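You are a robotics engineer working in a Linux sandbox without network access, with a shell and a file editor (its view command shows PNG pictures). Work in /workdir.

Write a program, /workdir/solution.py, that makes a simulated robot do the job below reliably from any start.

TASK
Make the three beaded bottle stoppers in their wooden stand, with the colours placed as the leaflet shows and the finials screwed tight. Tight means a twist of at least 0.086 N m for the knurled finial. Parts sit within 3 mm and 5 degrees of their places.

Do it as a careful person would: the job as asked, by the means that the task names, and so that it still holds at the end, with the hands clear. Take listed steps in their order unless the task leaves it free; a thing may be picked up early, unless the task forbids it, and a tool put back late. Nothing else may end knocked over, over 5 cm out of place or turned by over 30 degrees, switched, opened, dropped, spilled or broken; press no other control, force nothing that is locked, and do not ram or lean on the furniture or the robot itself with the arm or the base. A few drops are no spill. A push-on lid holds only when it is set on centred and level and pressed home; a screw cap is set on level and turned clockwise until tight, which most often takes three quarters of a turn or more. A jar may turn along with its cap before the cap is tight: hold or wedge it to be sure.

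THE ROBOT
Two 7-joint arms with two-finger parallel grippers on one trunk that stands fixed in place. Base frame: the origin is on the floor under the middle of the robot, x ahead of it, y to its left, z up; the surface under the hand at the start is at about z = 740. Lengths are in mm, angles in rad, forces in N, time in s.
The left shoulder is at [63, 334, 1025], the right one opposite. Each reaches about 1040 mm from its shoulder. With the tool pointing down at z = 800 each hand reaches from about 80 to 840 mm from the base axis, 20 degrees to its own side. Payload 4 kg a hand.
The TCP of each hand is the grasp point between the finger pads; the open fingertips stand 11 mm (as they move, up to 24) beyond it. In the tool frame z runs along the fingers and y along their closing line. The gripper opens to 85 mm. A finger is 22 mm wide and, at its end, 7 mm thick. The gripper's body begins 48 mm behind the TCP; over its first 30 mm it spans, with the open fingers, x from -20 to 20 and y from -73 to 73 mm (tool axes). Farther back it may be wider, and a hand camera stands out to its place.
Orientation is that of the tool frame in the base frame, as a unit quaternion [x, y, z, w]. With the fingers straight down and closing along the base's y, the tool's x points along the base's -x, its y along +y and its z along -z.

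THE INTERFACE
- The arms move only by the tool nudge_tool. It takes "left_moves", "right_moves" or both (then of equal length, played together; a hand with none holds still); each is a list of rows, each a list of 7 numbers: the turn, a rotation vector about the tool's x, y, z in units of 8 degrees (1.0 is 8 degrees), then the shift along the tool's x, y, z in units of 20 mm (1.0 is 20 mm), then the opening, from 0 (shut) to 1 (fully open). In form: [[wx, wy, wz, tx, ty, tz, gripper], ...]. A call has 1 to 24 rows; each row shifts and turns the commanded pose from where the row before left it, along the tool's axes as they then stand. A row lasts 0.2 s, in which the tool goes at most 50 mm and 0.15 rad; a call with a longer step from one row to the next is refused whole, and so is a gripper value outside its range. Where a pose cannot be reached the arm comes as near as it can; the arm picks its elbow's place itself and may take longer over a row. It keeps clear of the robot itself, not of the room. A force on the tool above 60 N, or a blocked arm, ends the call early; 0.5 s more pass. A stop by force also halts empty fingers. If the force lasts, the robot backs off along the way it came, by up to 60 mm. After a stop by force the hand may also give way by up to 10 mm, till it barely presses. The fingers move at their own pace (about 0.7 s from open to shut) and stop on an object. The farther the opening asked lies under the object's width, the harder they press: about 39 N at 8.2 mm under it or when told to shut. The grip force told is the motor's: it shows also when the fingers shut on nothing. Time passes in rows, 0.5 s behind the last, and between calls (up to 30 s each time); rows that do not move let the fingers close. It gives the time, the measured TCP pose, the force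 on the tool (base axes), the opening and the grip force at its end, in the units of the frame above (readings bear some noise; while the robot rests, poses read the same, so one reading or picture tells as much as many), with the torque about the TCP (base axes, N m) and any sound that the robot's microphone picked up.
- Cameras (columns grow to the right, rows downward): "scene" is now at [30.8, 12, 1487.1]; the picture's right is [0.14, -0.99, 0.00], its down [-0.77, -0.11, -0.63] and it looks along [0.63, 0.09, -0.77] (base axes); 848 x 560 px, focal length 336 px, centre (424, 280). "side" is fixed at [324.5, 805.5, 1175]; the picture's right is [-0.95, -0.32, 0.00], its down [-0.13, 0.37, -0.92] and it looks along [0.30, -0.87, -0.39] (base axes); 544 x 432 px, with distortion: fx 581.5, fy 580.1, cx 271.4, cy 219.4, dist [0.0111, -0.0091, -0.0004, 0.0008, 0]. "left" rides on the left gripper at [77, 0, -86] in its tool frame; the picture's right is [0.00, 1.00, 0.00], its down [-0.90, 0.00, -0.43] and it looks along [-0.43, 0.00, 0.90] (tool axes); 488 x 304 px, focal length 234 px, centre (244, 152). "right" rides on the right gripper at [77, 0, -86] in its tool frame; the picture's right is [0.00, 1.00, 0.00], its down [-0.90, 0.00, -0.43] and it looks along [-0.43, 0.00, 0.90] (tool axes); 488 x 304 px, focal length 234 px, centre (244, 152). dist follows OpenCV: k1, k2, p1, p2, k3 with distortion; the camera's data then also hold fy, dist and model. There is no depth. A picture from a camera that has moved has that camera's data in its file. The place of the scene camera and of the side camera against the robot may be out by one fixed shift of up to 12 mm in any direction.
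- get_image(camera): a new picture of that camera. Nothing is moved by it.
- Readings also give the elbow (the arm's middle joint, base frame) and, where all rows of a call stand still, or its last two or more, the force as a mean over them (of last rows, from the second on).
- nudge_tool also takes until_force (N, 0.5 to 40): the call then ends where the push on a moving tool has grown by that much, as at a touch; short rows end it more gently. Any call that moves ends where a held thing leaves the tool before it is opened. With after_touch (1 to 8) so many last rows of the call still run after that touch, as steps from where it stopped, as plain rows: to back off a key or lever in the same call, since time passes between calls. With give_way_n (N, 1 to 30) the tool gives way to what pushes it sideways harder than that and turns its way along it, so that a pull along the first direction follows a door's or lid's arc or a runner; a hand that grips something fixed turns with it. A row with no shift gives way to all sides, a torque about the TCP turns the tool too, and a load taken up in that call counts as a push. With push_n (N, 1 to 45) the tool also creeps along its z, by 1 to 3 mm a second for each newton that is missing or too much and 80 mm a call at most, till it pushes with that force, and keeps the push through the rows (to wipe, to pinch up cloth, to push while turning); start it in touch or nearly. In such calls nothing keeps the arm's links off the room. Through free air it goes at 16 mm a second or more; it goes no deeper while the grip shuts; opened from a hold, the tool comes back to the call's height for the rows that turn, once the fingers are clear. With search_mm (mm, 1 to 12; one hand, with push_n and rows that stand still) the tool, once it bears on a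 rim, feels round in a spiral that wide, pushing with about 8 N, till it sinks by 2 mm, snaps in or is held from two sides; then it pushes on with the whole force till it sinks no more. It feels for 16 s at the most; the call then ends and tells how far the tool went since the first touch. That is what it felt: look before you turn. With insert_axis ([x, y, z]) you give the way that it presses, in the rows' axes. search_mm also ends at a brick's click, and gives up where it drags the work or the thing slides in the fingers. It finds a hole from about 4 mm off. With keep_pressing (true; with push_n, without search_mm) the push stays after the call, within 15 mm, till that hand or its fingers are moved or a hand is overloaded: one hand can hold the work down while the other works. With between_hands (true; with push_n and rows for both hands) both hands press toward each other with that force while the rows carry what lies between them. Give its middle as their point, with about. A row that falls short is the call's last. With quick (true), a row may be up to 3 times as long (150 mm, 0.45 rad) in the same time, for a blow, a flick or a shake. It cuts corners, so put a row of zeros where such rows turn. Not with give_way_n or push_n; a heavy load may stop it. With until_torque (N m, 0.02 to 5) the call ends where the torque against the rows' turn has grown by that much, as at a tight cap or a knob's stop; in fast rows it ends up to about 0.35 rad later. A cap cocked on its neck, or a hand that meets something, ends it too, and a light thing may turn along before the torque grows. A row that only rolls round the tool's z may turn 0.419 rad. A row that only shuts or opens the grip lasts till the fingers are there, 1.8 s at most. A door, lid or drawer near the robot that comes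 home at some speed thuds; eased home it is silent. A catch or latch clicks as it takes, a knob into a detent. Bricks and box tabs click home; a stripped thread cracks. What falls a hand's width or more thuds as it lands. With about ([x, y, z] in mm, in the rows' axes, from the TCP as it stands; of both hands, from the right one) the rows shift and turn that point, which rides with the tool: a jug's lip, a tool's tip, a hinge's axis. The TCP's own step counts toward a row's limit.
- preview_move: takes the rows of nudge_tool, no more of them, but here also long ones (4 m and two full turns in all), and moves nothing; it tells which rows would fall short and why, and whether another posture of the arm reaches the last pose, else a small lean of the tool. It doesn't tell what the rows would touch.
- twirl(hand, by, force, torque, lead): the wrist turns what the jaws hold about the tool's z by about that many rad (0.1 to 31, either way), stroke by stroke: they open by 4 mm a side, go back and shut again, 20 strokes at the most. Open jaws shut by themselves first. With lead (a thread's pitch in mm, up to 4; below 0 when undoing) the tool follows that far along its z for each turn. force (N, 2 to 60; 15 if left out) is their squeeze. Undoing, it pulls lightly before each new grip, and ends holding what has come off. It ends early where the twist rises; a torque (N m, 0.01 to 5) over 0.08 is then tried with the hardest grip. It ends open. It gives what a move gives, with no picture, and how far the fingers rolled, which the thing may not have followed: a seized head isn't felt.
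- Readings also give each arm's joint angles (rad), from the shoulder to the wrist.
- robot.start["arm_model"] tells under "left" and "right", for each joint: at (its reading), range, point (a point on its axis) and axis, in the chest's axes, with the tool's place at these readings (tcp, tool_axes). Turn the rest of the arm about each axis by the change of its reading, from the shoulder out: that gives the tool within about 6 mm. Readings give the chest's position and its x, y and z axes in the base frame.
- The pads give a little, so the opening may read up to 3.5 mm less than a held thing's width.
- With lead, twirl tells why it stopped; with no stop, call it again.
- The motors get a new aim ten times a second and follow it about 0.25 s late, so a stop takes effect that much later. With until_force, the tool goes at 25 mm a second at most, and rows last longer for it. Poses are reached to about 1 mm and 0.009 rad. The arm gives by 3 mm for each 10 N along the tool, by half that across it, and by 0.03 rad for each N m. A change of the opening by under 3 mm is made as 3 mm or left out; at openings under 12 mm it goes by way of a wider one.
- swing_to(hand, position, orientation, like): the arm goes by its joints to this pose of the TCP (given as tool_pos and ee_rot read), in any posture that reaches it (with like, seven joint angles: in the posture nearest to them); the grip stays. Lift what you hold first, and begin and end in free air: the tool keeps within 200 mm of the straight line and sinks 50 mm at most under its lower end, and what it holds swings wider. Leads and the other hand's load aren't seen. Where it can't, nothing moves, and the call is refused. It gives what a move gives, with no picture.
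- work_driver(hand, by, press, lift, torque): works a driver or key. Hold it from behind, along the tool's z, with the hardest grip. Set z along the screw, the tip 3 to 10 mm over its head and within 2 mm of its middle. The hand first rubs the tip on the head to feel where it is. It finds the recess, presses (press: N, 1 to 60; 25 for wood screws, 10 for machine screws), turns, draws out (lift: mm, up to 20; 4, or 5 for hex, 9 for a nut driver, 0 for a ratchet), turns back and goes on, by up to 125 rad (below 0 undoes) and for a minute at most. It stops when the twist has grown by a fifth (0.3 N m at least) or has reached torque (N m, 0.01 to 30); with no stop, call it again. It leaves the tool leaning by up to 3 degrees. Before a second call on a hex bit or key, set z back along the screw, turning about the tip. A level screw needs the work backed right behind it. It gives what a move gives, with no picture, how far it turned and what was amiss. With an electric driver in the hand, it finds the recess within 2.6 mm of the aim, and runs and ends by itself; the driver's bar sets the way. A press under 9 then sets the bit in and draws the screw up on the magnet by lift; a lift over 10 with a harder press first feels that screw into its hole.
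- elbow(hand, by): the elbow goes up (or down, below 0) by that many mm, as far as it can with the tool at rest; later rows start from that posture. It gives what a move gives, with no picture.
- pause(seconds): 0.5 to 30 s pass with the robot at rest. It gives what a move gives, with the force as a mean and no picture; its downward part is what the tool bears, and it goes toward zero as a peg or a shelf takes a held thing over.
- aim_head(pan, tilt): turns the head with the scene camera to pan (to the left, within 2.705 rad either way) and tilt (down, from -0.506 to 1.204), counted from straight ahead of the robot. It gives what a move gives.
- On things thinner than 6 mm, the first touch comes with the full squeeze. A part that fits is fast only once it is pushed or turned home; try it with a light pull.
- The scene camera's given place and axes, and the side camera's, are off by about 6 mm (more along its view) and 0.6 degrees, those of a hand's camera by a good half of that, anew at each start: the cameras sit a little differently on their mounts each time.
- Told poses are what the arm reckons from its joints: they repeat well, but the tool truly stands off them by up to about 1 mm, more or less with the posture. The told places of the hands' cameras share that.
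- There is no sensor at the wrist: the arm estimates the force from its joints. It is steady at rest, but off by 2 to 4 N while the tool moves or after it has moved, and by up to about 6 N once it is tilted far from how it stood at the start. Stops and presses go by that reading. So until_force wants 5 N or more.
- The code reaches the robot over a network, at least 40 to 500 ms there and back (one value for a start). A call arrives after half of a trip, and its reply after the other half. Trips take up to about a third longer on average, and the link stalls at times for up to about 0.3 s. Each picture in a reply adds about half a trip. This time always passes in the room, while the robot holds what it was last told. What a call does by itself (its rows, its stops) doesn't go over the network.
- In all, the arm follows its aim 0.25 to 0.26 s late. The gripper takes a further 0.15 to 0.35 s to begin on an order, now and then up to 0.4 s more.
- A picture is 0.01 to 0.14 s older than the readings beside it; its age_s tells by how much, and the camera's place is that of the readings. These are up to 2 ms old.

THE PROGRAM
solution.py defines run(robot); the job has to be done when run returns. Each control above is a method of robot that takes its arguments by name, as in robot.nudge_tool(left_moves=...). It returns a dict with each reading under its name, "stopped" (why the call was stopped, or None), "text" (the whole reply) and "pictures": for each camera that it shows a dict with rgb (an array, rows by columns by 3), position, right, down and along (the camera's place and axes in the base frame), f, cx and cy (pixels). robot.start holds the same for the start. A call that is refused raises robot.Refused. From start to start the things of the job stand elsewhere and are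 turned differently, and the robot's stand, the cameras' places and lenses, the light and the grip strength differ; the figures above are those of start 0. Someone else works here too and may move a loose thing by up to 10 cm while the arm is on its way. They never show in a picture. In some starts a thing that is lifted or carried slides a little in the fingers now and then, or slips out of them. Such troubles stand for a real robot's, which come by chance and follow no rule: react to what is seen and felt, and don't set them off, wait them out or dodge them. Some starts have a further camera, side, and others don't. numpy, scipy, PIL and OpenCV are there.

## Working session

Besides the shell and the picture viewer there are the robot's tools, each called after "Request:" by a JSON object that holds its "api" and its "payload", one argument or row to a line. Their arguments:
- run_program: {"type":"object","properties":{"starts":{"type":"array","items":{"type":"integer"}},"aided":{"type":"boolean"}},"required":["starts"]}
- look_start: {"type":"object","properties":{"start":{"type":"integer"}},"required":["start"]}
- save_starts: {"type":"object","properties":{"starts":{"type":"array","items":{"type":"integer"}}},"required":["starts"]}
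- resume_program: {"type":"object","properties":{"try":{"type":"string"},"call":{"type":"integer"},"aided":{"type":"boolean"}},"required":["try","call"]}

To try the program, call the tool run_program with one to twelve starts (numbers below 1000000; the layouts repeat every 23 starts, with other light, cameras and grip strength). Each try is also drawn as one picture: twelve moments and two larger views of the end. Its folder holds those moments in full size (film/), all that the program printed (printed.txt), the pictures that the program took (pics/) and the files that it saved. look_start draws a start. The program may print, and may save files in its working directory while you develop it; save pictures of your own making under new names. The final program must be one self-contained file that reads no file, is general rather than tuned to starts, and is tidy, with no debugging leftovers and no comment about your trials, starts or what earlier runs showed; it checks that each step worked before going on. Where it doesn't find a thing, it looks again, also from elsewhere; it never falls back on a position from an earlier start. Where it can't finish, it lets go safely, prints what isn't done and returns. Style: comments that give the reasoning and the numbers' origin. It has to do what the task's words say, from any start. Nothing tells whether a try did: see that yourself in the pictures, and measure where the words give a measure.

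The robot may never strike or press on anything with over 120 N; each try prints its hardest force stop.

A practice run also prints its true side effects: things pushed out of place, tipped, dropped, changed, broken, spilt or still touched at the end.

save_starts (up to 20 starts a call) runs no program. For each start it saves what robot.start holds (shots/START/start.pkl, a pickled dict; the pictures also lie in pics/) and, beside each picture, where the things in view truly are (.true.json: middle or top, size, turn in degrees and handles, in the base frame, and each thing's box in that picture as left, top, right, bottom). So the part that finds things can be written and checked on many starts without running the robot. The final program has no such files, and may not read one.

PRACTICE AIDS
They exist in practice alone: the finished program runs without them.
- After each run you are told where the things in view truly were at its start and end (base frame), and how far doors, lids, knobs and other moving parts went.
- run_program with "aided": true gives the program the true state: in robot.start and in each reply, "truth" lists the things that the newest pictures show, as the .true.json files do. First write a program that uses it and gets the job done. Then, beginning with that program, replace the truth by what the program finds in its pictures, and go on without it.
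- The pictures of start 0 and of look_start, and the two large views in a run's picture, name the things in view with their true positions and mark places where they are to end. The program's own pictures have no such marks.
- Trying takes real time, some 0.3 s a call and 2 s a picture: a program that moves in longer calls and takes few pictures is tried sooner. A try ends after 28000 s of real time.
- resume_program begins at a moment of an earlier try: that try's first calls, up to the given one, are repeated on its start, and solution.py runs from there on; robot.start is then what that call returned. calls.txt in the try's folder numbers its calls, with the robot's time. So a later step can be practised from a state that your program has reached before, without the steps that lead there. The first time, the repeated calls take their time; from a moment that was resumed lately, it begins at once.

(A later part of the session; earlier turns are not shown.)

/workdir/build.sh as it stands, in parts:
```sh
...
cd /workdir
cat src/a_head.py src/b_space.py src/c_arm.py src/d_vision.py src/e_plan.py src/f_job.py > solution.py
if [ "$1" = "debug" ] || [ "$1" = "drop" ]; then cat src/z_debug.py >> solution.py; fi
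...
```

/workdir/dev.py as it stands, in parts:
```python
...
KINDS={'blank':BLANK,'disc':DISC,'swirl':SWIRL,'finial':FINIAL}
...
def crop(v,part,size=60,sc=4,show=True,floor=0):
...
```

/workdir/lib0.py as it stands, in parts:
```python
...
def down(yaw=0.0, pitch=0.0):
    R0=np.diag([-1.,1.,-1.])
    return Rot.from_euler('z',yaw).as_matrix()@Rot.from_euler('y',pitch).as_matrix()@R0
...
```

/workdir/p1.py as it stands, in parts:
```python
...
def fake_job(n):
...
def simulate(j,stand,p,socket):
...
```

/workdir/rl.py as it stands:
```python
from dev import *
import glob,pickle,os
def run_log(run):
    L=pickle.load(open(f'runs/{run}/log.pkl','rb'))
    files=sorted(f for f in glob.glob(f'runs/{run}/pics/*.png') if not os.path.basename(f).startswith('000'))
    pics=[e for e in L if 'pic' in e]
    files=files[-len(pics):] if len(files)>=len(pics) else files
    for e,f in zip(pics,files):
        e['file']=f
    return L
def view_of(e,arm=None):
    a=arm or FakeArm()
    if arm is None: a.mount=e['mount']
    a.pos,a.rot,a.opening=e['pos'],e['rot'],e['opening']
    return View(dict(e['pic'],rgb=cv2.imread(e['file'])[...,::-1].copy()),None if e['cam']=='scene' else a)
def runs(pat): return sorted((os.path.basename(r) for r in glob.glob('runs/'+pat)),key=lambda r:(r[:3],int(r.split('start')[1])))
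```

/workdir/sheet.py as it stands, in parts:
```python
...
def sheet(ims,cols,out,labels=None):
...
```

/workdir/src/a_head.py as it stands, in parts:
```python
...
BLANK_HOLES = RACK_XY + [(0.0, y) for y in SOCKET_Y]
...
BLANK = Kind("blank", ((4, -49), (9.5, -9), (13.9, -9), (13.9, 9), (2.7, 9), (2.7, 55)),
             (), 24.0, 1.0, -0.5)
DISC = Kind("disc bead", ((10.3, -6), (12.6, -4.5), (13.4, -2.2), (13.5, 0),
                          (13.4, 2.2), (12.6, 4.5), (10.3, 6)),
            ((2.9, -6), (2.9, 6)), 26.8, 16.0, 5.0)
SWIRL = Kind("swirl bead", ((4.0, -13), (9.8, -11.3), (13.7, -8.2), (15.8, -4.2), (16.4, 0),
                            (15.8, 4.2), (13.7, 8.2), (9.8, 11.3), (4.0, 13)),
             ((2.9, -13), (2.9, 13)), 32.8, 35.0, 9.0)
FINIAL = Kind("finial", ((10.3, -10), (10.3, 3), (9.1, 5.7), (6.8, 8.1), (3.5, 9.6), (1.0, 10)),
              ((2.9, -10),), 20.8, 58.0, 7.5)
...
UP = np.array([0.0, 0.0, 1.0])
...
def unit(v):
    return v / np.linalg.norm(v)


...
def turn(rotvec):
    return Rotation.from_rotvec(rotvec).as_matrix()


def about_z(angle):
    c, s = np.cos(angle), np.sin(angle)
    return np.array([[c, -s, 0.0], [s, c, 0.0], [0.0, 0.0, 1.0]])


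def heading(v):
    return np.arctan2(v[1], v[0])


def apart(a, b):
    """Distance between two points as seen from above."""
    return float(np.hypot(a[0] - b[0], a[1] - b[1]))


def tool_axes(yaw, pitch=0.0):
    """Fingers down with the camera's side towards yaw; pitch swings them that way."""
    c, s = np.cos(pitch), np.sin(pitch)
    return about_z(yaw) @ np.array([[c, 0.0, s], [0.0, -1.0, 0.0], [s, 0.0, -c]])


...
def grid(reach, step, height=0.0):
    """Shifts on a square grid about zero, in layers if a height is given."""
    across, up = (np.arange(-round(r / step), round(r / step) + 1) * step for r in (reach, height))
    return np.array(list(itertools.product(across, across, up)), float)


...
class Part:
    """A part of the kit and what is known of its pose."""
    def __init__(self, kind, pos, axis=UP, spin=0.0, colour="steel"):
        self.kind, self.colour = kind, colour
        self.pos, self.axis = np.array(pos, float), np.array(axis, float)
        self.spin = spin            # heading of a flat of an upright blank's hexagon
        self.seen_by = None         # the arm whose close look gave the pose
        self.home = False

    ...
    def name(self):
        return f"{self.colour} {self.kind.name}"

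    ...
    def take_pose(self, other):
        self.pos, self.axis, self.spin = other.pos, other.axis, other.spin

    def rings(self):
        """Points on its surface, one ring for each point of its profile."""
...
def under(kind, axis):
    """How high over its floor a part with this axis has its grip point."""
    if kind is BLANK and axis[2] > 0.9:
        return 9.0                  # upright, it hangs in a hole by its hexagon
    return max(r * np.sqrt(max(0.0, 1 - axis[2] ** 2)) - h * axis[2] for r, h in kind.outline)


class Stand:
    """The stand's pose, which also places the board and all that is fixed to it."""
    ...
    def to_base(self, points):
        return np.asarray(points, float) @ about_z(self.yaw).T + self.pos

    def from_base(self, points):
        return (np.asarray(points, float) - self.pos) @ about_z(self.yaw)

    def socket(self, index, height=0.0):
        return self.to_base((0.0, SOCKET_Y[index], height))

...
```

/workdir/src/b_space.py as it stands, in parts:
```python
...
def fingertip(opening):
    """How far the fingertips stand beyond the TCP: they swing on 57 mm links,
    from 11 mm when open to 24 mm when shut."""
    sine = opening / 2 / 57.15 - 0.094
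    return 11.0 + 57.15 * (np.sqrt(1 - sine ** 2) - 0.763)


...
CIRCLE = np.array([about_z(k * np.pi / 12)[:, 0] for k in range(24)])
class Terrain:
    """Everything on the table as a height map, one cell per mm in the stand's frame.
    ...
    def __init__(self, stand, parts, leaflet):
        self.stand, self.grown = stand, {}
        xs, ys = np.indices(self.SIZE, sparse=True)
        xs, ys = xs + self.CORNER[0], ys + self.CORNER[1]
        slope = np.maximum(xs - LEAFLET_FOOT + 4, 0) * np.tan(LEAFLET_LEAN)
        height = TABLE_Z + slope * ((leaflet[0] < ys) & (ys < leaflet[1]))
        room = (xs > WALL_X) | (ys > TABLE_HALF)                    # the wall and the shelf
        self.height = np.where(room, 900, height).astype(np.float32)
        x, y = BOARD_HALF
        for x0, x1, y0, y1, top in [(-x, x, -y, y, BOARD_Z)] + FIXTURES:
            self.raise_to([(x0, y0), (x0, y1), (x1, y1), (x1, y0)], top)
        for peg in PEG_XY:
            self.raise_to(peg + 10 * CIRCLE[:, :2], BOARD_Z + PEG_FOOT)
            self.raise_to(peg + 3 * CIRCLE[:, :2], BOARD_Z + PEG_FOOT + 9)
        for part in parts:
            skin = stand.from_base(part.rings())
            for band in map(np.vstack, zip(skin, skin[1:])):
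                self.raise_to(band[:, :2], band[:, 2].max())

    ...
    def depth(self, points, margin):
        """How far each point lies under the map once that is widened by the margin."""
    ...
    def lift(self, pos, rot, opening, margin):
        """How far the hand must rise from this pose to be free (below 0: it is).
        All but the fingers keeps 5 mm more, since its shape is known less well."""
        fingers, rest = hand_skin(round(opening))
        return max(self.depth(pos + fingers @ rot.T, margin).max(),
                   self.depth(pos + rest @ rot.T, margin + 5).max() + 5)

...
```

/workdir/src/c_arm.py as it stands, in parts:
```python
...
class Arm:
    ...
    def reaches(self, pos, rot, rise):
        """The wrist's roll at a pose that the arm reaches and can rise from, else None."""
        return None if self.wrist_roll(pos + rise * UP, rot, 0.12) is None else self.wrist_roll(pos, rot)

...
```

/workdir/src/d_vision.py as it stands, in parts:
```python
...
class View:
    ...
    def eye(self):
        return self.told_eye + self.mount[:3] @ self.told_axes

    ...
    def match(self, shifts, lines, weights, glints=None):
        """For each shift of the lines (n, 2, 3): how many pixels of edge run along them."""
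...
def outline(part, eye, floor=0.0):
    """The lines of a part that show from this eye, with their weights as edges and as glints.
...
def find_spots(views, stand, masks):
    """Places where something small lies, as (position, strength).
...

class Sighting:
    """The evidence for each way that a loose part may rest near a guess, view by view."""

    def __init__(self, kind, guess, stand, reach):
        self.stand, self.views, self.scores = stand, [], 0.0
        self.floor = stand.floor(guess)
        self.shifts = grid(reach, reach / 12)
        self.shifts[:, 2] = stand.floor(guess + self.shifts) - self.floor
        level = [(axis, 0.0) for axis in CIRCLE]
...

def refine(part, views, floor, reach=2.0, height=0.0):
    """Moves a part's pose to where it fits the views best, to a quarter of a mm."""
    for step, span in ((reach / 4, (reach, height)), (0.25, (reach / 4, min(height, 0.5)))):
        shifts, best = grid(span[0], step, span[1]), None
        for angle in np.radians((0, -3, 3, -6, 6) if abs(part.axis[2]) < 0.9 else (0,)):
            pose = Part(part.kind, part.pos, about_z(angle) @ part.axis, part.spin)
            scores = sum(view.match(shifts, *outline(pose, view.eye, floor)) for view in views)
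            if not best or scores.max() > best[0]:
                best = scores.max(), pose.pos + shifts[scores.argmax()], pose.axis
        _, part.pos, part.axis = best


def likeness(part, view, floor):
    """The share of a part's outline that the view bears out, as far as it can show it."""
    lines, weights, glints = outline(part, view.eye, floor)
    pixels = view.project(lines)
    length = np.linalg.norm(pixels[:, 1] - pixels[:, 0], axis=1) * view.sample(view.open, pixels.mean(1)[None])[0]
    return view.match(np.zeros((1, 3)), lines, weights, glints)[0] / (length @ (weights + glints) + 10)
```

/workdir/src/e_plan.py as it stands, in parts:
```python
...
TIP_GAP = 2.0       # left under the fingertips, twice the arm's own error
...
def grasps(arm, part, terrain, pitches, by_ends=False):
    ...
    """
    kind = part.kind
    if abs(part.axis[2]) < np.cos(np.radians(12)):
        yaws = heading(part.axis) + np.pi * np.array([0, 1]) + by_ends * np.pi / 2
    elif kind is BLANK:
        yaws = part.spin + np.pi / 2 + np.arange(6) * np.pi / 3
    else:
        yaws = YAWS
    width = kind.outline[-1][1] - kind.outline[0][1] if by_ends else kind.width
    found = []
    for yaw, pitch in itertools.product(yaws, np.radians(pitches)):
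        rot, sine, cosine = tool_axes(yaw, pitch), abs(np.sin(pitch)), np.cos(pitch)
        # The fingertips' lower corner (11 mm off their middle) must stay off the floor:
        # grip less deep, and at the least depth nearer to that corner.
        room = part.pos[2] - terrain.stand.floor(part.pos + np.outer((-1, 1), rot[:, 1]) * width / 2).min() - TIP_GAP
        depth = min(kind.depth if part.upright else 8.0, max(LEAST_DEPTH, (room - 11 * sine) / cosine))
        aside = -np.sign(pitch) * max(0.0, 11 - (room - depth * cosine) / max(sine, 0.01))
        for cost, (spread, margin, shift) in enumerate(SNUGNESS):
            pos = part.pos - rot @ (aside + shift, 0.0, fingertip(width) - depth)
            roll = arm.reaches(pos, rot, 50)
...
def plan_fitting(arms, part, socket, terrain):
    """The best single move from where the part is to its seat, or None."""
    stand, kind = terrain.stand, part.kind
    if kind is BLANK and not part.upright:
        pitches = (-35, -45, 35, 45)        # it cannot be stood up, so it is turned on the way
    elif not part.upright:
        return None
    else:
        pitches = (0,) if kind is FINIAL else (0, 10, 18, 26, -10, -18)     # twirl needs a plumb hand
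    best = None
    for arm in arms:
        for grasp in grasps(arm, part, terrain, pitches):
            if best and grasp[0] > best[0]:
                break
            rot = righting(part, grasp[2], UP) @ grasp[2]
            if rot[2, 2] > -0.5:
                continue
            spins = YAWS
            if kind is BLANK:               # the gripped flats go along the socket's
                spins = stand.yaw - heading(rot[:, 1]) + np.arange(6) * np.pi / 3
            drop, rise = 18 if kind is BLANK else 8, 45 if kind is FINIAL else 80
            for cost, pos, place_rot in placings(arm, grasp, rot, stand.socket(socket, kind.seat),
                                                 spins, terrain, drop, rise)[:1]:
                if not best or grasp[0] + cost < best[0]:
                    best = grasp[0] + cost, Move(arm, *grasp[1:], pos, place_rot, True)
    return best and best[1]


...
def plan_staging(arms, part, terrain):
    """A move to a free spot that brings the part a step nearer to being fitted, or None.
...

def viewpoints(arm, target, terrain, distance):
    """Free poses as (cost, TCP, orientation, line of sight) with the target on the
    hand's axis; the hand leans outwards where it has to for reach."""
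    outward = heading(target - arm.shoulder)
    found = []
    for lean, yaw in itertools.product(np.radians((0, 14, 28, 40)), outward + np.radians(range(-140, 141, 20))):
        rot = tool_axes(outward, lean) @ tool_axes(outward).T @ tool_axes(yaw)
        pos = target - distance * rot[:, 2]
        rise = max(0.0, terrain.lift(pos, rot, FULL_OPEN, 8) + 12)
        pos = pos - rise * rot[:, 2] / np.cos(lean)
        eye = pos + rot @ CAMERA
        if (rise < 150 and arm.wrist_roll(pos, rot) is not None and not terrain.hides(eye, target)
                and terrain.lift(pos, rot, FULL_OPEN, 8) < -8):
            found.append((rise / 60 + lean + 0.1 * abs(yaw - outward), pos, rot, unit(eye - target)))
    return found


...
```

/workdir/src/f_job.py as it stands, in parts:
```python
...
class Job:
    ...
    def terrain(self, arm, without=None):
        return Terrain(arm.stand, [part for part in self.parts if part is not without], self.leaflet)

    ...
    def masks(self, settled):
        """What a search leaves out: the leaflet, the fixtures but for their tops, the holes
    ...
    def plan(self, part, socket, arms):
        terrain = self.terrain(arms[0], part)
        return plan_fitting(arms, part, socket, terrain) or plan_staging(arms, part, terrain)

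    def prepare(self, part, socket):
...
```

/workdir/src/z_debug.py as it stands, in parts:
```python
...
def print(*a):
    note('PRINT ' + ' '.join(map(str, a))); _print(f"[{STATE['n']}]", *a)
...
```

```bash
cd /workdir && cp -r src src_v1 && python3 - <<'E'
import re
p='src/d_vision.py'; s=open(p).read()
a=s.index('class Sighting:'); b=s.index('def refine(')
s=s[:a]+'''def resting_poses(kind, guess, terrain):
    """The ways in which a loose part may rest at about this place."""
    stand = terrain.stand

    def at(point, axis, spin=0.0, height=None):
        return Part(kind, (*point[:2], stand.floor(point) + (height or under(kind, axis))), axis, spin)

    if kind is FINIAL:
        return [at(guess, axis) for axis in (UP, -UP, *CIRCLE)]
    if kind is not BLANK:                   # a bead is the same from both ends
        return [at(guess, axis) for axis in (UP, *CIRCLE[:12])]
    spins = np.radians(range(-30, 30, 10))
    holes = [hole for hole in stand.to_base([(*xy, 5) for xy in BLANK_HOLES])
             if apart(hole, guess) < 45 and terrain.depth(hole, 0) < 0]
    poses = [at(hole, UP, spin) for hole in holes for spin in spins]
    if any(apart(hole, guess) < 4 for hole in holes):
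        return poses
    # Out of its hole it stands on its tip, or lies on a flat with or without the tip down.
    # A search marks the rings on its cone or else its hexagon: 20 mm is between the two.
    return poses + [at(guess, UP, spin, -BLANK.outline[0][1]) for spin in spins] + [
        at(guess + 20 * about_z(yaw)[:, 0], about_z(yaw) @ unit(np.array([1, 0, slope])), yaw)
        for yaw in np.radians(np.arange(0, 360, 8)) for slope in (0, 0.2)]


class Sighting:
    """The evidence for each of a part's resting poses and for shifts of it, view by view."""

    def __init__(self, poses, stand, reach):
        self.poses, self.views, self.scores = poses, [], 0.0
        self.floors = [stand.floor(pose.pos) for pose in poses]
        flat = grid(reach, reach / 12)
        self.shifts = [flat + np.outer(stand.floor(pose.pos + flat) - floor, UP)
                       for pose, floor in zip(poses, self.floors)]

    def add(self, view):
        self.views.append(view)
        self.scores += np.array([view.match(shifts, *outline(pose, view.eye, floor))
                                 for pose, shifts, floor in zip(self.poses, self.shifts, self.floors)])

    def best(self):
        """The likeliest pose, and its lead over all that point another way."""
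        index, shift = np.unravel_index(self.scores.argmax(), self.scores.shape)
        pose = self.poses[index]
        both_ends = pose.kind in (DISC, SWIRL)
        rivals = [scores.max() for other, scores in zip(self.poses, self.scores)
                  if (abs if both_ends else float)(other.axis @ pose.axis) < 0.75]
        found = Part(pose.kind, pose.pos + self.shifts[index][shift], pose.axis, pose.spin)
        return found, self.scores.max() - max(rivals, default=0.0)


'''+s[b:]
open(p,'w').write(s)
p='src/a_head.py'; s=open(p).read()
s=s.replace('''    if kind is BLANK and axis[2] > 0.9:
        return 9.0                  # upright, it hangs in a hole by its hexagon
''','''    if kind is BLANK:               # it hangs in a hole by its hexagon, or lies on a flat of it
        return 9.0 if axis[2] > 0.9 else 12.0 + 9.0 * axis[2]
''')
s=s.replace("# heading of a flat of an upright blank's hexagon","# heading of a flat of a blank's hexagon")
open(p,'w').write(s)
E
cat > y8.py <<'E'
from rl import *
import types
exec(open('src/f_job.py').read())
ims=[];lab=[]
for r in sys.argv[1:]:
    L=run_log(r); S=[e for e in L if e['tag'].startswith('data survey') and 'pic' in e]; K=[e for e in L if e['tag'].startswith('data look') and 'pic' in e]
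    seen=[]
    for k in range(len(K)//5):
        es=S[8*k:8*k+8]; views=[view_of(e) for e in es]; ks=K[5*k:5*k+5]; looks=[view_of(e) for e in ks]; stand=Stand(*ks[0]['stand'])
        T={}
        for e in es+ks:
            for t in e['truth']:
                if 'blank' in t['name']: T[tuple(t['centre'])]=t
        aim=ks[0]['pos']+100*ks[0]['rot'][:,2]
        for t in T.values():
            c=np.array(t['centre'])
            if apart(c,aim)>(12 if t['tilt']<5 else 50) or any(apart(c,q)<4 for q in seen): continue
            if t['tilt']<5 and 804<c[2]<808: pass
            elif t['tilt']<5 and apart(c,aim)>12: continue
            seen.append(c)
            settled=[Part(BLANK,np.add(u['centre'],(0,0,-3))) for u in T.values() if u is not t and u['tilt']<5]
            j=Job.__new__(Job); j.arms=[types.SimpleNamespace(stand=stand)]; j.leaflet=(-300,300)
            others=[u['centre'] for e in es for u in e['truth'] if 'bead' in u['name'] or 'finial' in u['name']]
            spots=sorted([(w,s) for s,w in find_spots(views,stand,j.masks(settled)) if apart(s,c)<60 and min(apart(s,o) for o in others)>15],key=lambda q:-q[0])
            for w,g in spots[:2]:
                t0=time.time(); sg=Sighting(resting_poses(BLANK,g,Terrain(stand,settled,j.leaflet)),stand,24); leads=[]
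                for n,v in enumerate(looks):
                    sg.add(v); f,lead=sg.best(); leads.append(round(lead))
                    if n>=1 and lead>30: break
                fl=stand.floor(f.pos); refine(f,sg.views,fl,2.0,0 if f.upright else 5)
                print(r,k,stand.from_base(c).round(),t['tilt'],'guess',round(apart(g,c)),'leads',leads,'err',(f.pos+3*f.axis-c).round(1),'ax',f.axis.round(2),'like',np.round([likeness(f,v,fl) for v in sg.views],2),f'{time.time()-t0:.0f}s',flush=True)
            ims+=[crop(v,f,140,2,floor=fl) for v in looks[:2]]
sheet(ims,6,f'v/y8_{sys.argv[1]}.png')
E
(python3 y8.py 018_start6 018_start9 018_start11 018_start12 > v/a.txt 2>&1 & python3 y8.py 018_start14 018_start15 018_start16 018_start17 > v/b.txt 2>&1; wait); cat v/a.txt v/b.txt
```

```text
018_start6 0 [-3. 64.  8.] 94 guess 31 leads [37, 80] err [-0.9 -1.2  2.7] ax [-0.72 -0.69  0.  ] like [0.32 0.34] 6s
018_start6 0 [-3. 64.  8.] 94 guess 49 leads [42, 84] err [-0.9 -1.2  2.7] ax [-0.72 -0.69  0.  ] like [0.32 0.34] 5s
018_start9 0 [-18.  12.  14.] 80 guess 28 leads [48, 190] err [-0.2  0.5 -1. ] ax [-0.05 -0.98  0.2 ] like [0.62 0.54] 5s
018_start9 0 [-18.  12.  14.] 80 guess 33 leads [40, 178] err [-0.2  0.4 -1. ] ax [-0.05 -0.98  0.2 ] like [0.63 0.54] 5s
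018_start11 0 [ 76.  47. -39.] 80 guess 29 leads [147, 306] err [ 1.3 -1.2 -0.8] ax [-0.02 -0.98  0.2 ] like [0.58 0.6 ] 5s
018_start11 0 [ 76.  47. -39.] 80 guess 48 leads [7, 11, 18, 30] err [-10.8 -64.3   0.7] ax [-0.1  -0.98  0.2 ] like [0.27 0.24 0.16 0.18] 9s
018_start12 0 [ 91. 166.   2.] 0 guess 15 leads [18, 139] err [-1.7 -0.1 -0.3] ax [0. 0. 1.] like [0.61 0.59] 4s
018_start12 0 [ 91. 166.   2.] 0 guess 28 leads [32, 121] err [-1.7 -0.1 -0.3] ax [0. 0. 1.] like [0.61 0.59] 4s
018_start12 1 [-39. 131. -40.] 80 guess 8 leads [5, 47] err [-1.6  0.9  0.1] ax [-0.98  0.07  0.2 ] like [0.45 0.57] 4s
018_start12 1 [-39. 131. -40.] 80 guess 44 leads [22, 104] err [ 0.9 -0.5  2.5] ax [ 1.   -0.09  0.  ] like [0.35 0.33] 4s
018_start14 0 [ -5. 132. -40.] 80 guess 30 leads [54, 226] err [0.1 0.1 0.2] ax [-0.98  0.07  0.2 ] like [0.5  0.55] 5s
018_start14 0 [ -5. 132. -40.] 80 guess 16 leads [29, 174] err [-0.1  0.2 -0.1] ax [-0.98  0.07  0.2 ] like [0.51 0.55] 5s
018_start14 1 [ 19. 114. -35.] 73 guess 31 leads [1, 41] err [ 1.2 -0.1  0.7] ax [-0.98 -0.02  0.2 ] like [0.53 0.39] 5s
018_start14 1 [ 19. 114. -35.] 73 guess 5 leads [14, 34] err [ 1.2 -0.2  0.4] ax [-0.98 -0.02  0.2 ] like [0.53 0.4 ] 5s
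018_start15 0 [ 91.  81. -40.] 80 guess 29 leads [141, 194] err [-1.1 -0.3 -0. ] ax [ 0.12 -0.97  0.2 ] like [0.74 0.58] 5s
018_start15 0 [ 91.  81. -40.] 80 guess 7 leads [52, 17, 38] err [-0.9 -1.5  0.5] ax [ 0.12 -0.97  0.2 ] like [0.63 0.44 0.42] 7s
018_start16 0 [ 92. 164.   2.] 0 guess 16 leads [60, 87] err [-1.7  1.3 -0.3] ax [0. 0. 1.] like [0.57 0.39] 4s
018_start16 0 [ 92. 164.   2.] 0 guess 23 leads [31, 81] err [-1.7  1.3 -0.3] ax [0. 0. 1.] like [0.57 0.39] 4s
018_start16 1 [18. 11. 14.] 80 guess 29 leads [85, 204] err [-0.8 -0.  -0.2] ax [ 0.09 -0.98  0.2 ] like [0.54 0.53] 4s
018_start16 1 [18. 11. 14.] 80 guess 32 leads [82, 163] err [-0.8 -0.  -0.2] ax [ 0.09 -0.98  0.2 ] like [0.54 0.53] 4s
018_start17 0 [-26.  55.  13.] 80 guess 9 leads [143, 236] err [ 1.8 -2.  -0.2] ax [-0.82 -0.53  0.2 ] like [0.68 0.66] 4s
018_start17 0 [-26.  55.  13.] 80 guess 12 leads [133, 240] err [ 1.8 -2.  -0.2] ax [-0.82 -0.53  0.2 ] like [0.68 0.66] 5s
```

```bash
cd /workdir && python3 - <<'E'
p='src/d_vision.py'; s=open(p).read()
a=s.index('def refine('); b=s.index('def likeness(')
s=s[:a]+'''def refine(part, views, floor, height=0.0):
    """Moves a part's pose to where it fits the views best, to a quarter of a mm."""
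    pivots = [] if abs(part.axis[2]) > 0.9 else [UP]
    if pivots and part.kind is BLANK:       # it may lie across a hole or a clip
        pivots, height = [UP, unit(np.cross(UP, part.axis))], 6.0
    turns = [np.eye(3)] + [turn(np.radians(angle) * pivot) for pivot in pivots for angle in (-3, 3, -6, 6)]
    for shifts in [grid(2, 0.5, height)] * max(len(pivots), 1) + [grid(0.5, 0.25, min(height, 0.5))]:
        poses = [Part(part.kind, part.pos, change @ part.axis, part.spin) for change in turns]
        scores = np.array([sum(view.match(shifts, *outline(pose, view.eye, floor)) for view in views)
                           for pose in poses])
        index, shift = np.unravel_index(scores.argmax(), scores.shape)
        part.pos, part.axis = part.pos + shifts[shift], poses[index].axis


'''+s[b:]
open(p,'w').write(s)
p='y8.py'; s=open(p).read(); s=s.replace("refine(f,sg.views,fl,2.0,0 if f.upright else 5)","refine(f,sg.views,fl)"); open(p,'w').write(s)
E
(python3 y8.py 018_start6 018_start9 018_start11 018_start12 > v/a.txt 2>&1 & python3 y8.py 018_start14 018_start15 018_start16 018_start17 > v/b.txt 2>&1; wait); cat v/a.txt v/b.txt
```

```text
018_start6 0 [-3. 64.  8.] 94 guess 31 leads [37, 80] err [-0.7 -0.9  2.3] ax [-0.72 -0.69 -0.05] like [0.3 0.4] 6s
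018_start6 0 [-3. 64.  8.] 94 guess 49 leads [42, 84] err [-0.7 -0.9  2.3] ax [-0.72 -0.69 -0.05] like [0.3 0.4] 6s
018_start9 0 [-18.  12.  14.] 80 guess 28 leads [48, 190] err [ 0.3  0.7 -0.4] ax [-0.05 -0.99  0.14] like [0.58 0.59] 6s
018_start9 0 [-18.  12.  14.] 80 guess 33 leads [40, 178] err [ 0.3  0.6 -0.4] ax [-0.05 -0.99  0.14] like [0.58 0.59] 6s
018_start11 0 [ 76.  47. -39.] 80 guess 29 leads [147, 306] err [ 1.5 -0.9 -0.2] ax [-0.02 -0.99  0.14] like [0.71 0.51] 6s
018_start11 0 [ 76.  47. -39.] 80 guess 48 leads [7, 11, 18, 30] err [-10.8 -64.3   0.7] ax [-0.1  -0.98  0.2 ] like [0.27 0.24 0.16 0.18] 12s
018_start12 0 [ 91. 166.   2.] 0 guess 15 leads [18, 139] err [-1.7 -0.1 -0.3] ax [0. 0. 1.] like [0.61 0.59] 4s
018_start12 0 [ 91. 166.   2.] 0 guess 28 leads [32, 121] err [-1.7 -0.1 -0.3] ax [0. 0. 1.] like [0.61 0.59] 4s
018_start12 1 [-39. 131. -40.] 80 guess 8 leads [5, 47] err [-1.6  0.9  0.1] ax [-0.98  0.07  0.2 ] like [0.45 0.57] 6s
018_start12 1 [-39. 131. -40.] 80 guess 44 leads [22, 104] err [ 2.3 -1.2  2.5] ax [ 0.98 -0.09 -0.16] like [0.28 0.5 ] 7s
018_start14 0 [ -5. 132. -40.] 80 guess 30 leads [54, 226] err [-0.4 -0.2  0.6] ax [-0.97  0.07  0.25] like [0.53 0.57] 6s
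018_start14 0 [ -5. 132. -40.] 80 guess 16 leads [29, 174] err [-0.3 -0.   0.3] ax [-0.97  0.07  0.25] like [0.52 0.57] 6s
018_start14 1 [ 19. 114. -35.] 73 guess 31 leads [1, 41] err [ 0.5 -0.1 -0.2] ax [-0.97 -0.02  0.25] like [0.59 0.43] 6s
018_start14 1 [ 19. 114. -35.] 73 guess 5 leads [14, 34] err [ 0.4 -0.2 -0.4] ax [-0.97 -0.02  0.25] like [0.58 0.44] 6s
018_start15 0 [ 91.  81. -40.] 80 guess 29 leads [141, 194] err [-1.1  0.2  0.3] ax [ 0.12 -0.98  0.14] like [0.79 0.53] 7s
018_start15 0 [ 91.  81. -40.] 80 guess 7 leads [52, 17, 38] err [-1.1 -0.  -0.3] ax [ 0.12 -0.97  0.2 ] like [0.74 0.58 0.52] 10s
018_start16 0 [ 92. 164.   2.] 0 guess 16 leads [60, 87] err [-1.7  1.3 -0.3] ax [0. 0. 1.] like [0.57 0.39] 4s
018_start16 0 [ 92. 164.   2.] 0 guess 23 leads [31, 81] err [-1.7  1.3 -0.3] ax [0. 0. 1.] like [0.57 0.39] 4s
018_start16 1 [18. 11. 14.] 80 guess 29 leads [85, 204] err [-0.4 -0.3  0.2] ax [ 0.03 -0.99  0.14] like [0.57 0.55] 7s
018_start16 1 [18. 11. 14.] 80 guess 32 leads [82, 163] err [-0.4 -0.3  0.2] ax [ 0.03 -0.99  0.14] like [0.57 0.55] 7s
018_start17 0 [-26.  55.  13.] 80 guess 9 leads [143, 236] err [ 1.  -2.3  1.2] ax [-0.83 -0.54  0.14] like [0.65 0.66] 7s
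018_start17 0 [-26.  55.  13.] 80 guess 12 leads [133, 240] err [ 1.  -2.3  0.9] ax [-0.83 -0.54  0.14] like [0.65 0.66] 7s
```

View /workdir/v/y8_018_start6.png

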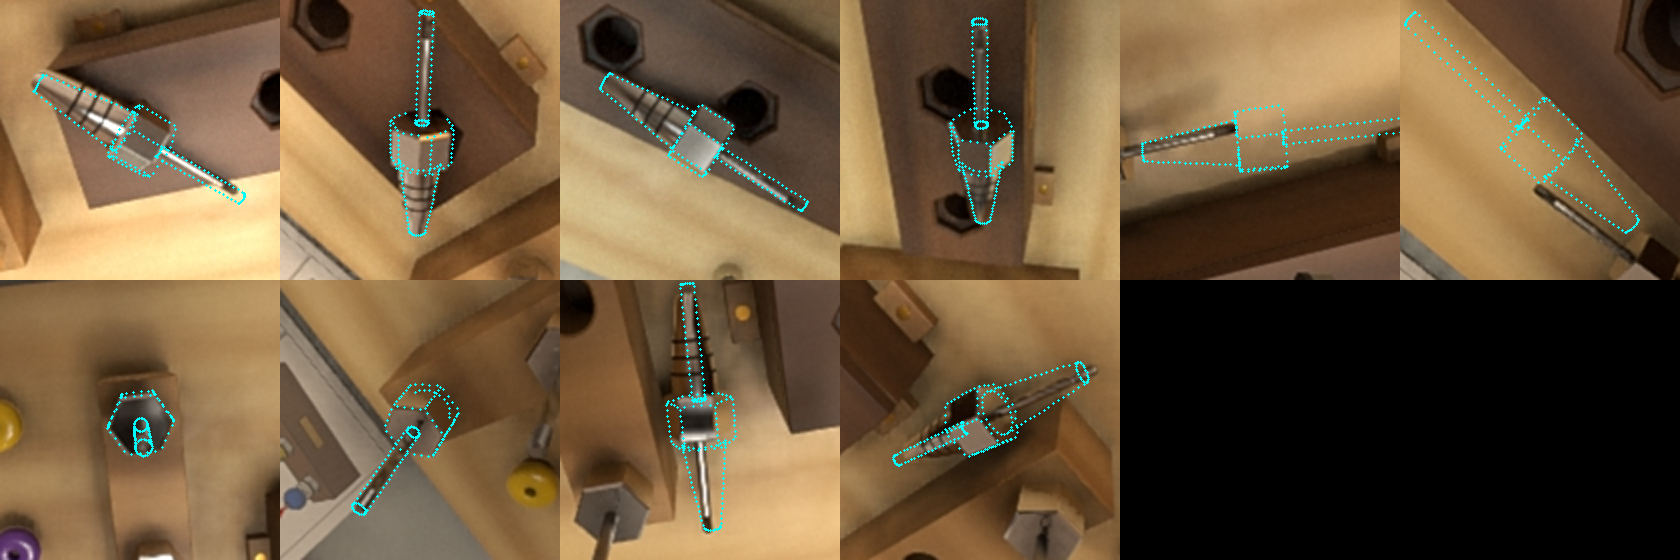

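```bash
cd /workdir && python3 - <<'E'
def sub(p,a,b,n=1):
    s=open(p).read(); assert s.count(a)>=1,(p,a); s=s.replace(a,b) if n==0 else s.replace(a,b,n); open(p,'w').write(s)
sub('src/d_vision.py','''    # A search marks the rings on its cone or else its hexagon: 20 mm is between the two.
    return poses + [at(guess, UP, spin, -BLANK.outline[0][1]) for spin in spins] + [
        at(guess + 20 * about_z(yaw)[:, 0], about_z(yaw) @ unit(np.array([1, 0, slope])), yaw)
        for yaw in np.radians(np.arange(0, 360, 8)) for slope in (0, 0.2)]
''','''    # A search may have marked either half of its length.
    return poses + [at(guess, UP, spin, -BLANK.outline[0][1]) for spin in spins] + [
        at(guess + about_z(yaw) @ (along, 0, 0), about_z(yaw) @ unit(np.array([1, 0, slope])), yaw)
        for yaw in np.radians(range(0, 360, 8)) for slope in (0, 0.18) for along in (20, -28)]
''')
sub('src/e_plan.py','''    width = kind.outline[-1][1] - kind.outline[0][1] if by_ends else kind.width
''','''    width = kind.outline[-1][1] - kind.outline[0][1] if by_ends else kind.width
    if kind is BLANK and not part.upright:
        width += 2                          # gripped by its corners (27.7), unless it rolls
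''')
sub('src/e_plan.py','''            if kind is BLANK:               # the gripped flats go along the socket's
                spins = stand.yaw - heading(rot[:, 1]) + np.arange(6) * np.pi / 3
''','''            if kind is BLANK:               # the gripped flats, or corners, go to the socket's
                spins = stand.yaw - heading(rot[:, 1]) + np.arange(1 - part.upright, 12, 2) * np.pi / 6
''')
sub('src/e_plan.py','''def viewpoints(''','''def plan_push(arms, part, terrain):
    """For a part that is too near to something to be gripped: how the shut fingers can push
    it into the open, as (arm, TCP at the start, TCP at the end, orientation), or None."""
    skin, pushes = part.rings().reshape(-1, 3), []
    around = np.vstack([radius * CIRCLE for radius in (20, 40, 60)])
    for way in CIRCLE:
        for length in range(10, 170, 10):
            if terrain.depth(skin + length * way + 4 * UP, 0).max() > 0:
                break
            crowding = (terrain.depth(part.pos + length * way + around, 8) > 0).mean()
            if length >= 30:
                pushes.append((crowding + length / 1000, length, way))
    for _, length, way in sorted(pushes, key=lambda push: push[0]):
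        behind = ((part.pos - skin) @ way).max() + 14       # a finger's thickness, and as much to spare
        for pitch, side, arm in itertools.product(np.radians((0, 15, -15, 30, -30)), (1, -1), arms):
            rot = tool_axes(heading(way) + side * np.pi / 2, pitch)
            path = part.pos - fingertip(0) * rot[:, 2] + np.outer(np.linspace(-behind, length + 7 - behind, 9), way)
            if any(arm.reaches(pos, rot, 50) is None for pos in path[::4]):
                continue
            lift = max(terrain.lift(pos, rot, 0, 2) for pos in path) + TIP_GAP
            if lift < kind_top(part) - 3:
                return arm, *(path[[0, -1]] + max(lift, -3) * UP), rot
    return None


def viewpoints(''')
sub('src/e_plan.py','kind_top(part) - 3','under(part.kind, part.axis) / 2')
E
cat > p3.py <<'E'
from p1 import *
import re
kn=sys.argv[1]; kind=KINDS[kn]; rng=np.random.default_rng(int(sys.argv[2])); N=int(sys.argv[3])
order=[BLANK,DISC,SWIRL,FINIAL]; res=[]
for it in range(N):
    n=int(rng.integers(23)); j,stand=fake_job(n); sock=int(rng.integers(3))
    for k in order:
        ps=sorted([p for p in j.parts if p.kind is k],key=lambda p:{'white':0,'yellow':1,'purple':2,'blue':0,'green':1,'orange':2}.get(p.colour,-p.pos[1]-.01*p.pos[0]))
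        for s,p in enumerate(ps):
            if order.index(k)<order.index(kind) or (k is kind and s<sock): p.take_pose(Part(k,stand.socket(s,k.seat))); p.home=True
            elif k is kind and s==sock: part=p
    T=j.terrain(j.arms[0],part); p0=part.pos.copy(); top=rng.random()<.2
    while True:
        pos=stand.to_base((rng.uniform(-110,150),rng.uniform(-150,230),0))
        a=about_z(rng.uniform(0,6.3))[:,0]
        ax=unit(a+.18*UP) if kind is BLANK else [UP,a][rng.random()<(.1 if kind is DISC else .6)]
        fl=stand.floor(pos); pos[2]=fl+under(kind,ax); part.pos,part.axis=pos,ax
        if (fl>stand.pos[2]-20)==top and T.depth(part.rings()+2.2*UP,0).max()<.5 and T.depth(part.rings()+2.2*UP,12).max()>5: break
    line=f"{n} {sock} {stand.from_base(pos).round()} {ax.round(1)}"; out=''; t0=time.time()
    for k in range(3):
        if j.plan(part,sock,j.arms): break
        q=plan_push(j.arms,part,T)
        if not q: out+=' NOPUSH'; break
        d=q[2]-q[1]; out+=f" push {q[0].name[0]} {d[:2].round()} p{np.degrees(np.arcsin(q[3][2,0])):.0f} tip {(q[1]+fingertip(0)*q[3][:,2]-part.pos)[2]:.0f};"
        part.pos=part.pos+d-7*unit(d); part.pos[2]=stand.floor(part.pos)+under(kind,ax)
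    out+=simulate(j,stand,part,sock)
    res.append(('NONE' in out,'push' in out))
    if 'push' in out or 'NONE' in out: print(line,out,f'{time.time()-t0:.0f}s',flush=True)
print(kn,np.mean(res,0))
E
(timeout 560 python3 p3.py blank 1 50 > v/a.txt 2>&1 &  timeout 560 python3 p3.py finial 1 50 > v/b.txt 2>&1; wait); cat v/a.txt v/b.txt
```

```text
7 2 [-89. 175. -40.] [ 0.6 -0.7  0.2]  push l [-44. -75.] p0 tip -1; r35/14^12 1s
19 2 [141. -93. -40.] [-1.   0.1  0.2]  push r [-26.  26.] p15 tip -3; push l [-26. -26.] p30 tip -2; r35/9x-5^16 1s
7 2 [129. 164. -40.] [ 0.7 -0.6  0.2]  push l [10. 36.] p0 tip -1; push l [  0. -37.] p0 tip -3; push l [10. 36.] p0 tip -1; NONE 1s
1 1 [-94. 164. -40.] [0.5 0.8 0.2]  push l [-20. -74.] p0 tip 1; l0>0^0 r-35^12 1s
3 1 [-82.  91. -40.] [-0.7  0.7  0.2]  push r [  0. -37.] p15 tip -3; r35/14^12 2s
0 2 [129. 112. -40.] [-1.  -0.   0.2]  push l [  0. -47.] p0 tip -1; push l [-32. -18.] p30 tip 0; push l [24. 41.] p0 tip -3; l0/9x-5>0^0 r-35^12 1s
4 1 [ 54. -12. -40.] [ 0.1 -1.   0.2]  NOPUSH NONE 1s
9 0 [-61. 106. -40.] [-0.9 -0.4  0.2]  push r [32. 18.] p0 tip -3; NOPUSH NONE 3s
3 0 [-14. 179.   4.] [ 0.9 -0.5  0.2]  push l [20. 74.] p0 tip -3; push l [-110.   64.] p0 tip 6; l-35/14^13 1s
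6 1 [114. 200. -40.] [ 0.9 -0.4  0.2]  push l [47.  0.] p0 tip -1; l0/9>0^0 l-35^12 1s
9 2 [-69. -74. -40.] [-0.2  1.   0.2]  push l [-58. 101.] p15 tip 6; r-35^12 0s
11 1 [107. 205. -40.] [-0.9  0.3  0.2]  push l [37.  0.] p0 tip -1; push l [25. 94.] p0 tip -1; l-35/9x5^17 1s
20 1 [  41. -123.  -40.] [-0.7 -0.7  0.2]  NOPUSH NONE 0s
15 1 [  28. -127.  -40.] [-0.8 -0.6  0.2]  push r [37.  0.] p15 tip -3; push l [-10. -36.] p0 tip -3; l35^12 1s
13 1 [140.  56. -40.] [ 1.  -0.2  0.2]  NOPUSH NONE 0s
14 2 [-49. 122. -40.] [-1.   0.   0.2]  push l [-87.   0.] p15 tip 6; r35^12 0s
4 1 [-68. 115. -40.] [ 0.5 -0.9  0.2]  NOPUSH NONE 2s
4 1 [ 63. -93. -40.] [ 0.1 -1.   0.2]  push r [ 0. 37.] p0 tip -3; NOPUSH NONE 2s
7 1 [132. 150. -40.] [0.3 0.9 0.2]  push l [-17. -65.] p0 tip -1; l0>0^0 l-35^12 1s
22 0 [  29. -142.  -40.] [ 0.9 -0.3  0.2]  push r [37.  0.] p0 tip -3; r0>0^0 r-35^12 1s
18 0 [ 69. 202. -40.] [-1.   0.1  0.2]  push l [77.  0.] p15 tip -3; l10/9x-5>10^0 r-35^12 1s
1 2 [139. 189. -40.] [-0.9  0.3  0.2]  push l [ 0. 97.] p15 tip 6; l10>10^0 r-35^12 1s
blank [0.14 0.36]
20 1 [-12. -30.  10.] [-0.3 -0.9  0. ]  NOPUSH NONE 3s
12 1 [ 31. -75.  10.] [ 1. -0.  0.]  NOPUSH NONE 2s
3 0 [ 27. -93.  10.] [ 1.  -0.2  0. ]  push r [65. 17.] p15 tip -2; l0>0^0 l-35x2>55^3 l0^0 1s
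16 0 [-78. 129. -44.] [0.4 0.9 0. ]  push l [-67.   0.] p0 tip 3; l-35/14x2>55^3 l0^0 1s
21 0 [ 57.  -5. -44.] [-0.7  0.7  0. ]  NOPUSH NONE 2s
8 0 [31. 13. 10.] [0. 0. 1.]  NOPUSH NONE 2s
13 1 [ 58. -44. -44.] [-0.2 -1.   0. ]  NOPUSH NONE 2s
12 2 [121. 194. -44.] [ 0.8 -0.6  0. ]  NOPUSH NONE 1s
6 1 [121. 129. -44.] [-0.8  0.5  0. ]  push l [-17. -65.] p0 tip 3; l0>0^0 r-35x2>55^3 l0^0 1s
9 1 [126. 137. -44.] [0. 0. 1.]  NOPUSH NONE 1s
12 1 [ 14. -37.  10.] [-0.9 -0.5  0. ]  NOPUSH NONE 1s
0 0 [-47. -38. -44.] [ 1.  -0.3  0. ]  NOPUSH NONE 3s
17 1 [-28. 123. -44.] [1.  0.2 0. ]  NOPUSH NONE 1s
11 2 [ 25. -54.  10.] [0. 0. 1.]  NOPUSH NONE 3s
21 0 [ 53. 110. -44.] [0.2 1.  0. ]  NOPUSH NONE 1s
21 2 [ 50.  44. -44.] [-0.7  0.7  0. ]  NOPUSH NONE 2s
8 1 [ 53. -18. -44.] [ 0.4 -0.9  0. ]  NOPUSH NONE 1s
2 2 [11. 27. 10.] [-0.4 -0.9  0. ]  NOPUSH NONE 2s
0 1 [-23.  34.  10.] [0.3 1.  0. ]  NOPUSH NONE 3s
3 2 [ 63. -93. -44.] [ 0.1 -1.   0. ]  push r [  0. -77.] p0 tip 2; r0/14>0^0 r-35x2>55^3 r0^0 1s
12 0 [ -3. 133. -44.] [0. 0. 1.]  push l [-147.    0.] p0 tip 3; l0^0 1s
1 2 [  4. -37.  10.] [-0.4  0.9  0. ]  NOPUSH NONE 2s
18 1 [ 57.  -2. -44.] [-0.3  0.9  0. ]  NOPUSH NONE 1s
0 2 [126. 181. -44.] [-0.6 -0.8  0. ]  push l [   0. -117.] p0 tip 3; l0>0^0 r-35x2>55^3 r0^0 1s
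19 1 [ 42. 130. -44.] [-0.5  0.9  0. ]  NOPUSH NONE 1s
11 0 [ 62. -87. -44.] [0. 0. 1.]  NOPUSH NONE 2s
3 2 [-51.  28. -44.] [-0.6  0.8  0. ]  push r [  0. -47.] p30 tip -3; push r [ 0. 37.] p30 tip -3; push r [  0. -37.] p30 tip -3; NONE 9s
3 1 [-14. 125. -44.] [-0.4 -0.9  0. ]  NOPUSH NONE 1s
21 1 [126. 173. -44.] [0. 0. 1.]  push l [ 0. 87.] p0 tip 3; l0^0 1s
13 0 [ 63. 109. -44.] [0. 0. 1.]  push l [-18.  32.] p0 tip 3; NOPUSH NONE 3s
finial [0.46 0.18]
```

```bash
cd /workdir && cat > ed.py <<'E'
def sub(p,a,b,n=1):
    p='/workdir/'+p; s=open(p).read(); assert s.count(a)>=1,(p,a); s=s.replace(a,b) if n==0 else s.replace(a,b,n); open(p,'w').write(s)
def between(p,a,b,new):
    p='/workdir/'+p; s=open(p).read(); i=s.index(a); j=s.index(b,i) if b else len(s); open(p,'w').write(s[:i]+new+s[j:])
E
python3 - <<'E'
from ed import *
sub('src/b_space.py','''        self.stand, self.grown = stand, {}
''','''        self.stand, self.grown = stand, {}
        self.caution = 5            # more margin for all but the fingers: its shape is known less well
''')
sub('src/b_space.py','''        """How far the hand must rise from this pose to be free (below 0: it is).
        All but the fingers keeps 5 mm more, since its shape is known less well."""''','''        """How far the hand must rise from this pose to be free (below 0: it is)."""''')
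sub('src/b_space.py',"margin + 5).max() + 5)","margin + self.caution).max() + self.caution)")
sub('src/f_job.py','''        terrain = self.terrain(arms[0], part)
        return plan_fitting(arms, part, socket, terrain) or plan_staging(arms, part, terrain)
''','''        """In a tight spot the hand gives up its caution; it goes down by touch anyway."""
        terrain = self.terrain(arms[0], part)
        for terrain.caution in (terrain.caution, 0):
            move = plan_fitting(arms, part, socket, terrain) or plan_staging(arms, part, terrain)
            if move:
                return move
        return None
''')
between('src/e_plan.py','def plan_push(','def viewpoints(','''def plan_push(arms, part, terrain):
    """For a part that is too near to something to be gripped: how the shut fingers can push
    it into the open, as (arm, TCP at the start, TCP at the end, orientation), or None."""
    skin, pushes = part.rings().reshape(-1, 3), []
    around = np.vstack([radius * CIRCLE for radius in (20, 40, 60)])
    for way in CIRCLE @ about_z(terrain.stand.yaw).T:
        for length in range(10, 170, 10):
            if terrain.depth(skin + length * way + 4 * UP, 0).max() > 0:
                break
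            crowding = (terrain.depth(part.pos + length * way + around, 8) > 0).mean()
            if length >= 40:
                pushes.append((crowding + length / 1500, length, way))
    terrain.caution = 0
    for _, length, way in sorted(pushes, key=lambda push: push[0]):
        behind = ((part.pos - skin) @ way).max() + 11       # a finger's thickness, and 4 mm to spare
        line = part.pos + np.outer(np.linspace(-behind, length + 4 - behind, 9), way)
        for pitch, aside, side, arm in itertools.product(np.radians((0, 12, -12, 25, -25)), (0, 6, -6), (1, -1), arms):
            rot = tool_axes(heading(way) + side * np.pi / 2, pitch)
            path = line - rot @ (aside, 0, fingertip(0))
            if all(arm.reaches(pos, rot, 50) is not None for pos in path[::4]):
                lift = max(terrain.lift(pos, rot, 0, 2) for pos in path) + TIP_GAP
                if lift < under(part.kind, part.axis) / 2:
                    return arm, *(path[[0, -1]] + max(lift, -3) * UP), rot
    return None


''')
E
(timeout 570 python3 p3.py blank 1 50 > v/a.txt 2>&1 &  timeout 570 python3 p3.py finial 1 50 > v/b.txt 2>&1; wait); cat v/a.txt v/b.txt
```

```text
7 2 [-89. 175. -40.] [ 0.6 -0.7  0.2]  push l [-52. -52.] p0 tip -3; r35^12 1s
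19 2 [141. -93. -40.] [-1.   0.1  0.2]  push r [-38.  22.] p25 tip 3; push r [-22. -38.] p12 tip 3; l35/9x-6^16 1s
7 2 [129. 164. -40.] [ 0.7 -0.6  0.2]  push l [22. 38.] p0 tip -3; l0/9>0^0 l-35^12 1s
1 1 [-94. 164. -40.] [0.5 0.8 0.2]  push l [-37. -64.] p0 tip 5; r0>0^0 r-35^12 2s
4 1 [ 54. -12. -40.] [ 0.1 -1.   0.2]  NOPUSH NONE 2s
9 0 [-61. 106. -40.] [-0.9 -0.4  0.2]  NOPUSH NONE 5s
6 1 [114. 200. -40.] [ 0.9 -0.4  0.2]  push l [44.  0.] p0 tip -3; l0/9>0^0 l-35^12 1s
9 2 [-69. -74. -40.] [-0.2  1.   0.2]  push r [-57.  99.] p0 tip 4; r-35^12 1s
11 1 [107. 205. -40.] [-0.9  0.3  0.2]  push l [ 38. -22.] p0 tip 6; l0/9>0^0 r-35^12 1s
20 1 [  41. -123.  -40.] [-0.7 -0.7  0.2]  NOPUSH NONE 0s
15 1 [  28. -127.  -40.] [-0.8 -0.6  0.2]  push l [-45. -45.] p0 tip 4; l35^12 0s
13 1 [140.  56. -40.] [ 1.  -0.2  0.2]  NOPUSH NONE 1s
14 2 [-49. 122. -40.] [-1.   0.   0.2]  push l [-84.   0.] p0 tip 4; r35^12 0s
4 1 [ 63. -93. -40.] [ 0.1 -1.   0.2]  push r [27. 47.] p0 tip 4; l26/9>26^0 l-35^12 1s
7 1 [132. 150. -40.] [0.3 0.9 0.2]  push l [-17. -62.] p0 tip -3; l0>0^0 l-35^12 1s
22 0 [  29. -142.  -40.] [ 0.9 -0.3  0.2]  push r [104.   0.] p0 tip -3; r0>0^0 r-35^12 1s
18 0 [ 69. 202. -40.] [-1.   0.1  0.2]  push l [74.  0.] p0 tip -3; l10/9x-1>10^0 r-35^12 1s
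blank [0.08 0.26]
20 1 [-12. -30.  10.] [-0.3 -0.9  0. ]  push r [-74.   0.] p0 tip 2; l10>10^0 l-35x2>55^3 l0^0 1s
12 1 [ 31. -75.  10.] [ 1. -0.  0.]  NOPUSH NONE 4s
21 0 [ 57.  -5. -44.] [-0.7  0.7  0. ]  push r [ 0. 44.] p0 tip -3; push l [  0. -44.] p0 tip -3; push r [ 0. 44.] p0 tip -3; NONE 10s
13 1 [ 58. -44. -44.] [-0.2 -1.   0. ]  push r [ 0. 44.] p0 tip 3; push l [ 0. 44.] p0 tip 1; NOPUSH NONE 10s
12 2 [121. 194. -44.] [ 0.8 -0.6  0. ]  push l [-11.  43.] p12 tip 3; l10/9>10^0 l-35x2>55^3 l0^0 1s
12 1 [ 14. -37.  10.] [-0.9 -0.5  0. ]  push l [-104.    0.] p0 tip 2; l-35x2>55^3 l0^0 1s
0 0 [-47. -38. -44.] [ 1.  -0.3  0. ]  push l [ 0. 54.] p12 tip 2; push l [  0. -44.] p12 tip -4; push l [ 0. 44.] p12 tip -4; NONE 27s
17 1 [-28. 123. -44.] [1.  0.2 0. ]  push l [-100.  -27.] p12 tip 3; l0>0^0 l-35x2>55^3 l0^0 1s
21 0 [ 53. 110. -44.] [0.2 1.  0. ]  push l [ 73. -42.] p0 tip 1; l-28>62^2 l0^0 1s
21 2 [ 50.  44. -44.] [-0.7  0.7  0. ]  NOPUSH NONE 4s
8 1 [ 53. -18. -44.] [ 0.4 -0.9  0. ]  NOPUSH NONE 2s
2 2 [11. 27. 10.] [-0.4 -0.9  0. ]  NOPUSH NONE 4s
0 1 [-23.  34.  10.] [0.3 1.  0. ]  push l [-64.   0.] p0 tip -0; l10>10^0 l-35x2>55^3 l0^0 1s
1 2 [  4. -37.  10.] [-0.4  0.9  0. ]  push r [-91.  24.] p0 tip 2; r-28/9x5>62^7 r0^0 1s
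18 1 [ 57.  -2. -44.] [-0.3  0.9  0. ]  NOPUSH NONE 2s
19 1 [ 42. 130. -44.] [-0.5  0.9  0. ]  push l [-164.    0.] p12 tip 3; r-35x2>55^3 r0^0 1s
3 2 [-51.  28. -44.] [-0.6  0.8  0. ]  push r [ -42. -158.] p25 tip -4; r-35x2>55^3 r0^0 7s
3 1 [-14. 125. -44.] [-0.4 -0.9  0. ]  push l [-124.    0.] p12 tip 3; l-35x2>55^3 l0^0 1s
finial [0.16 0.26]
```

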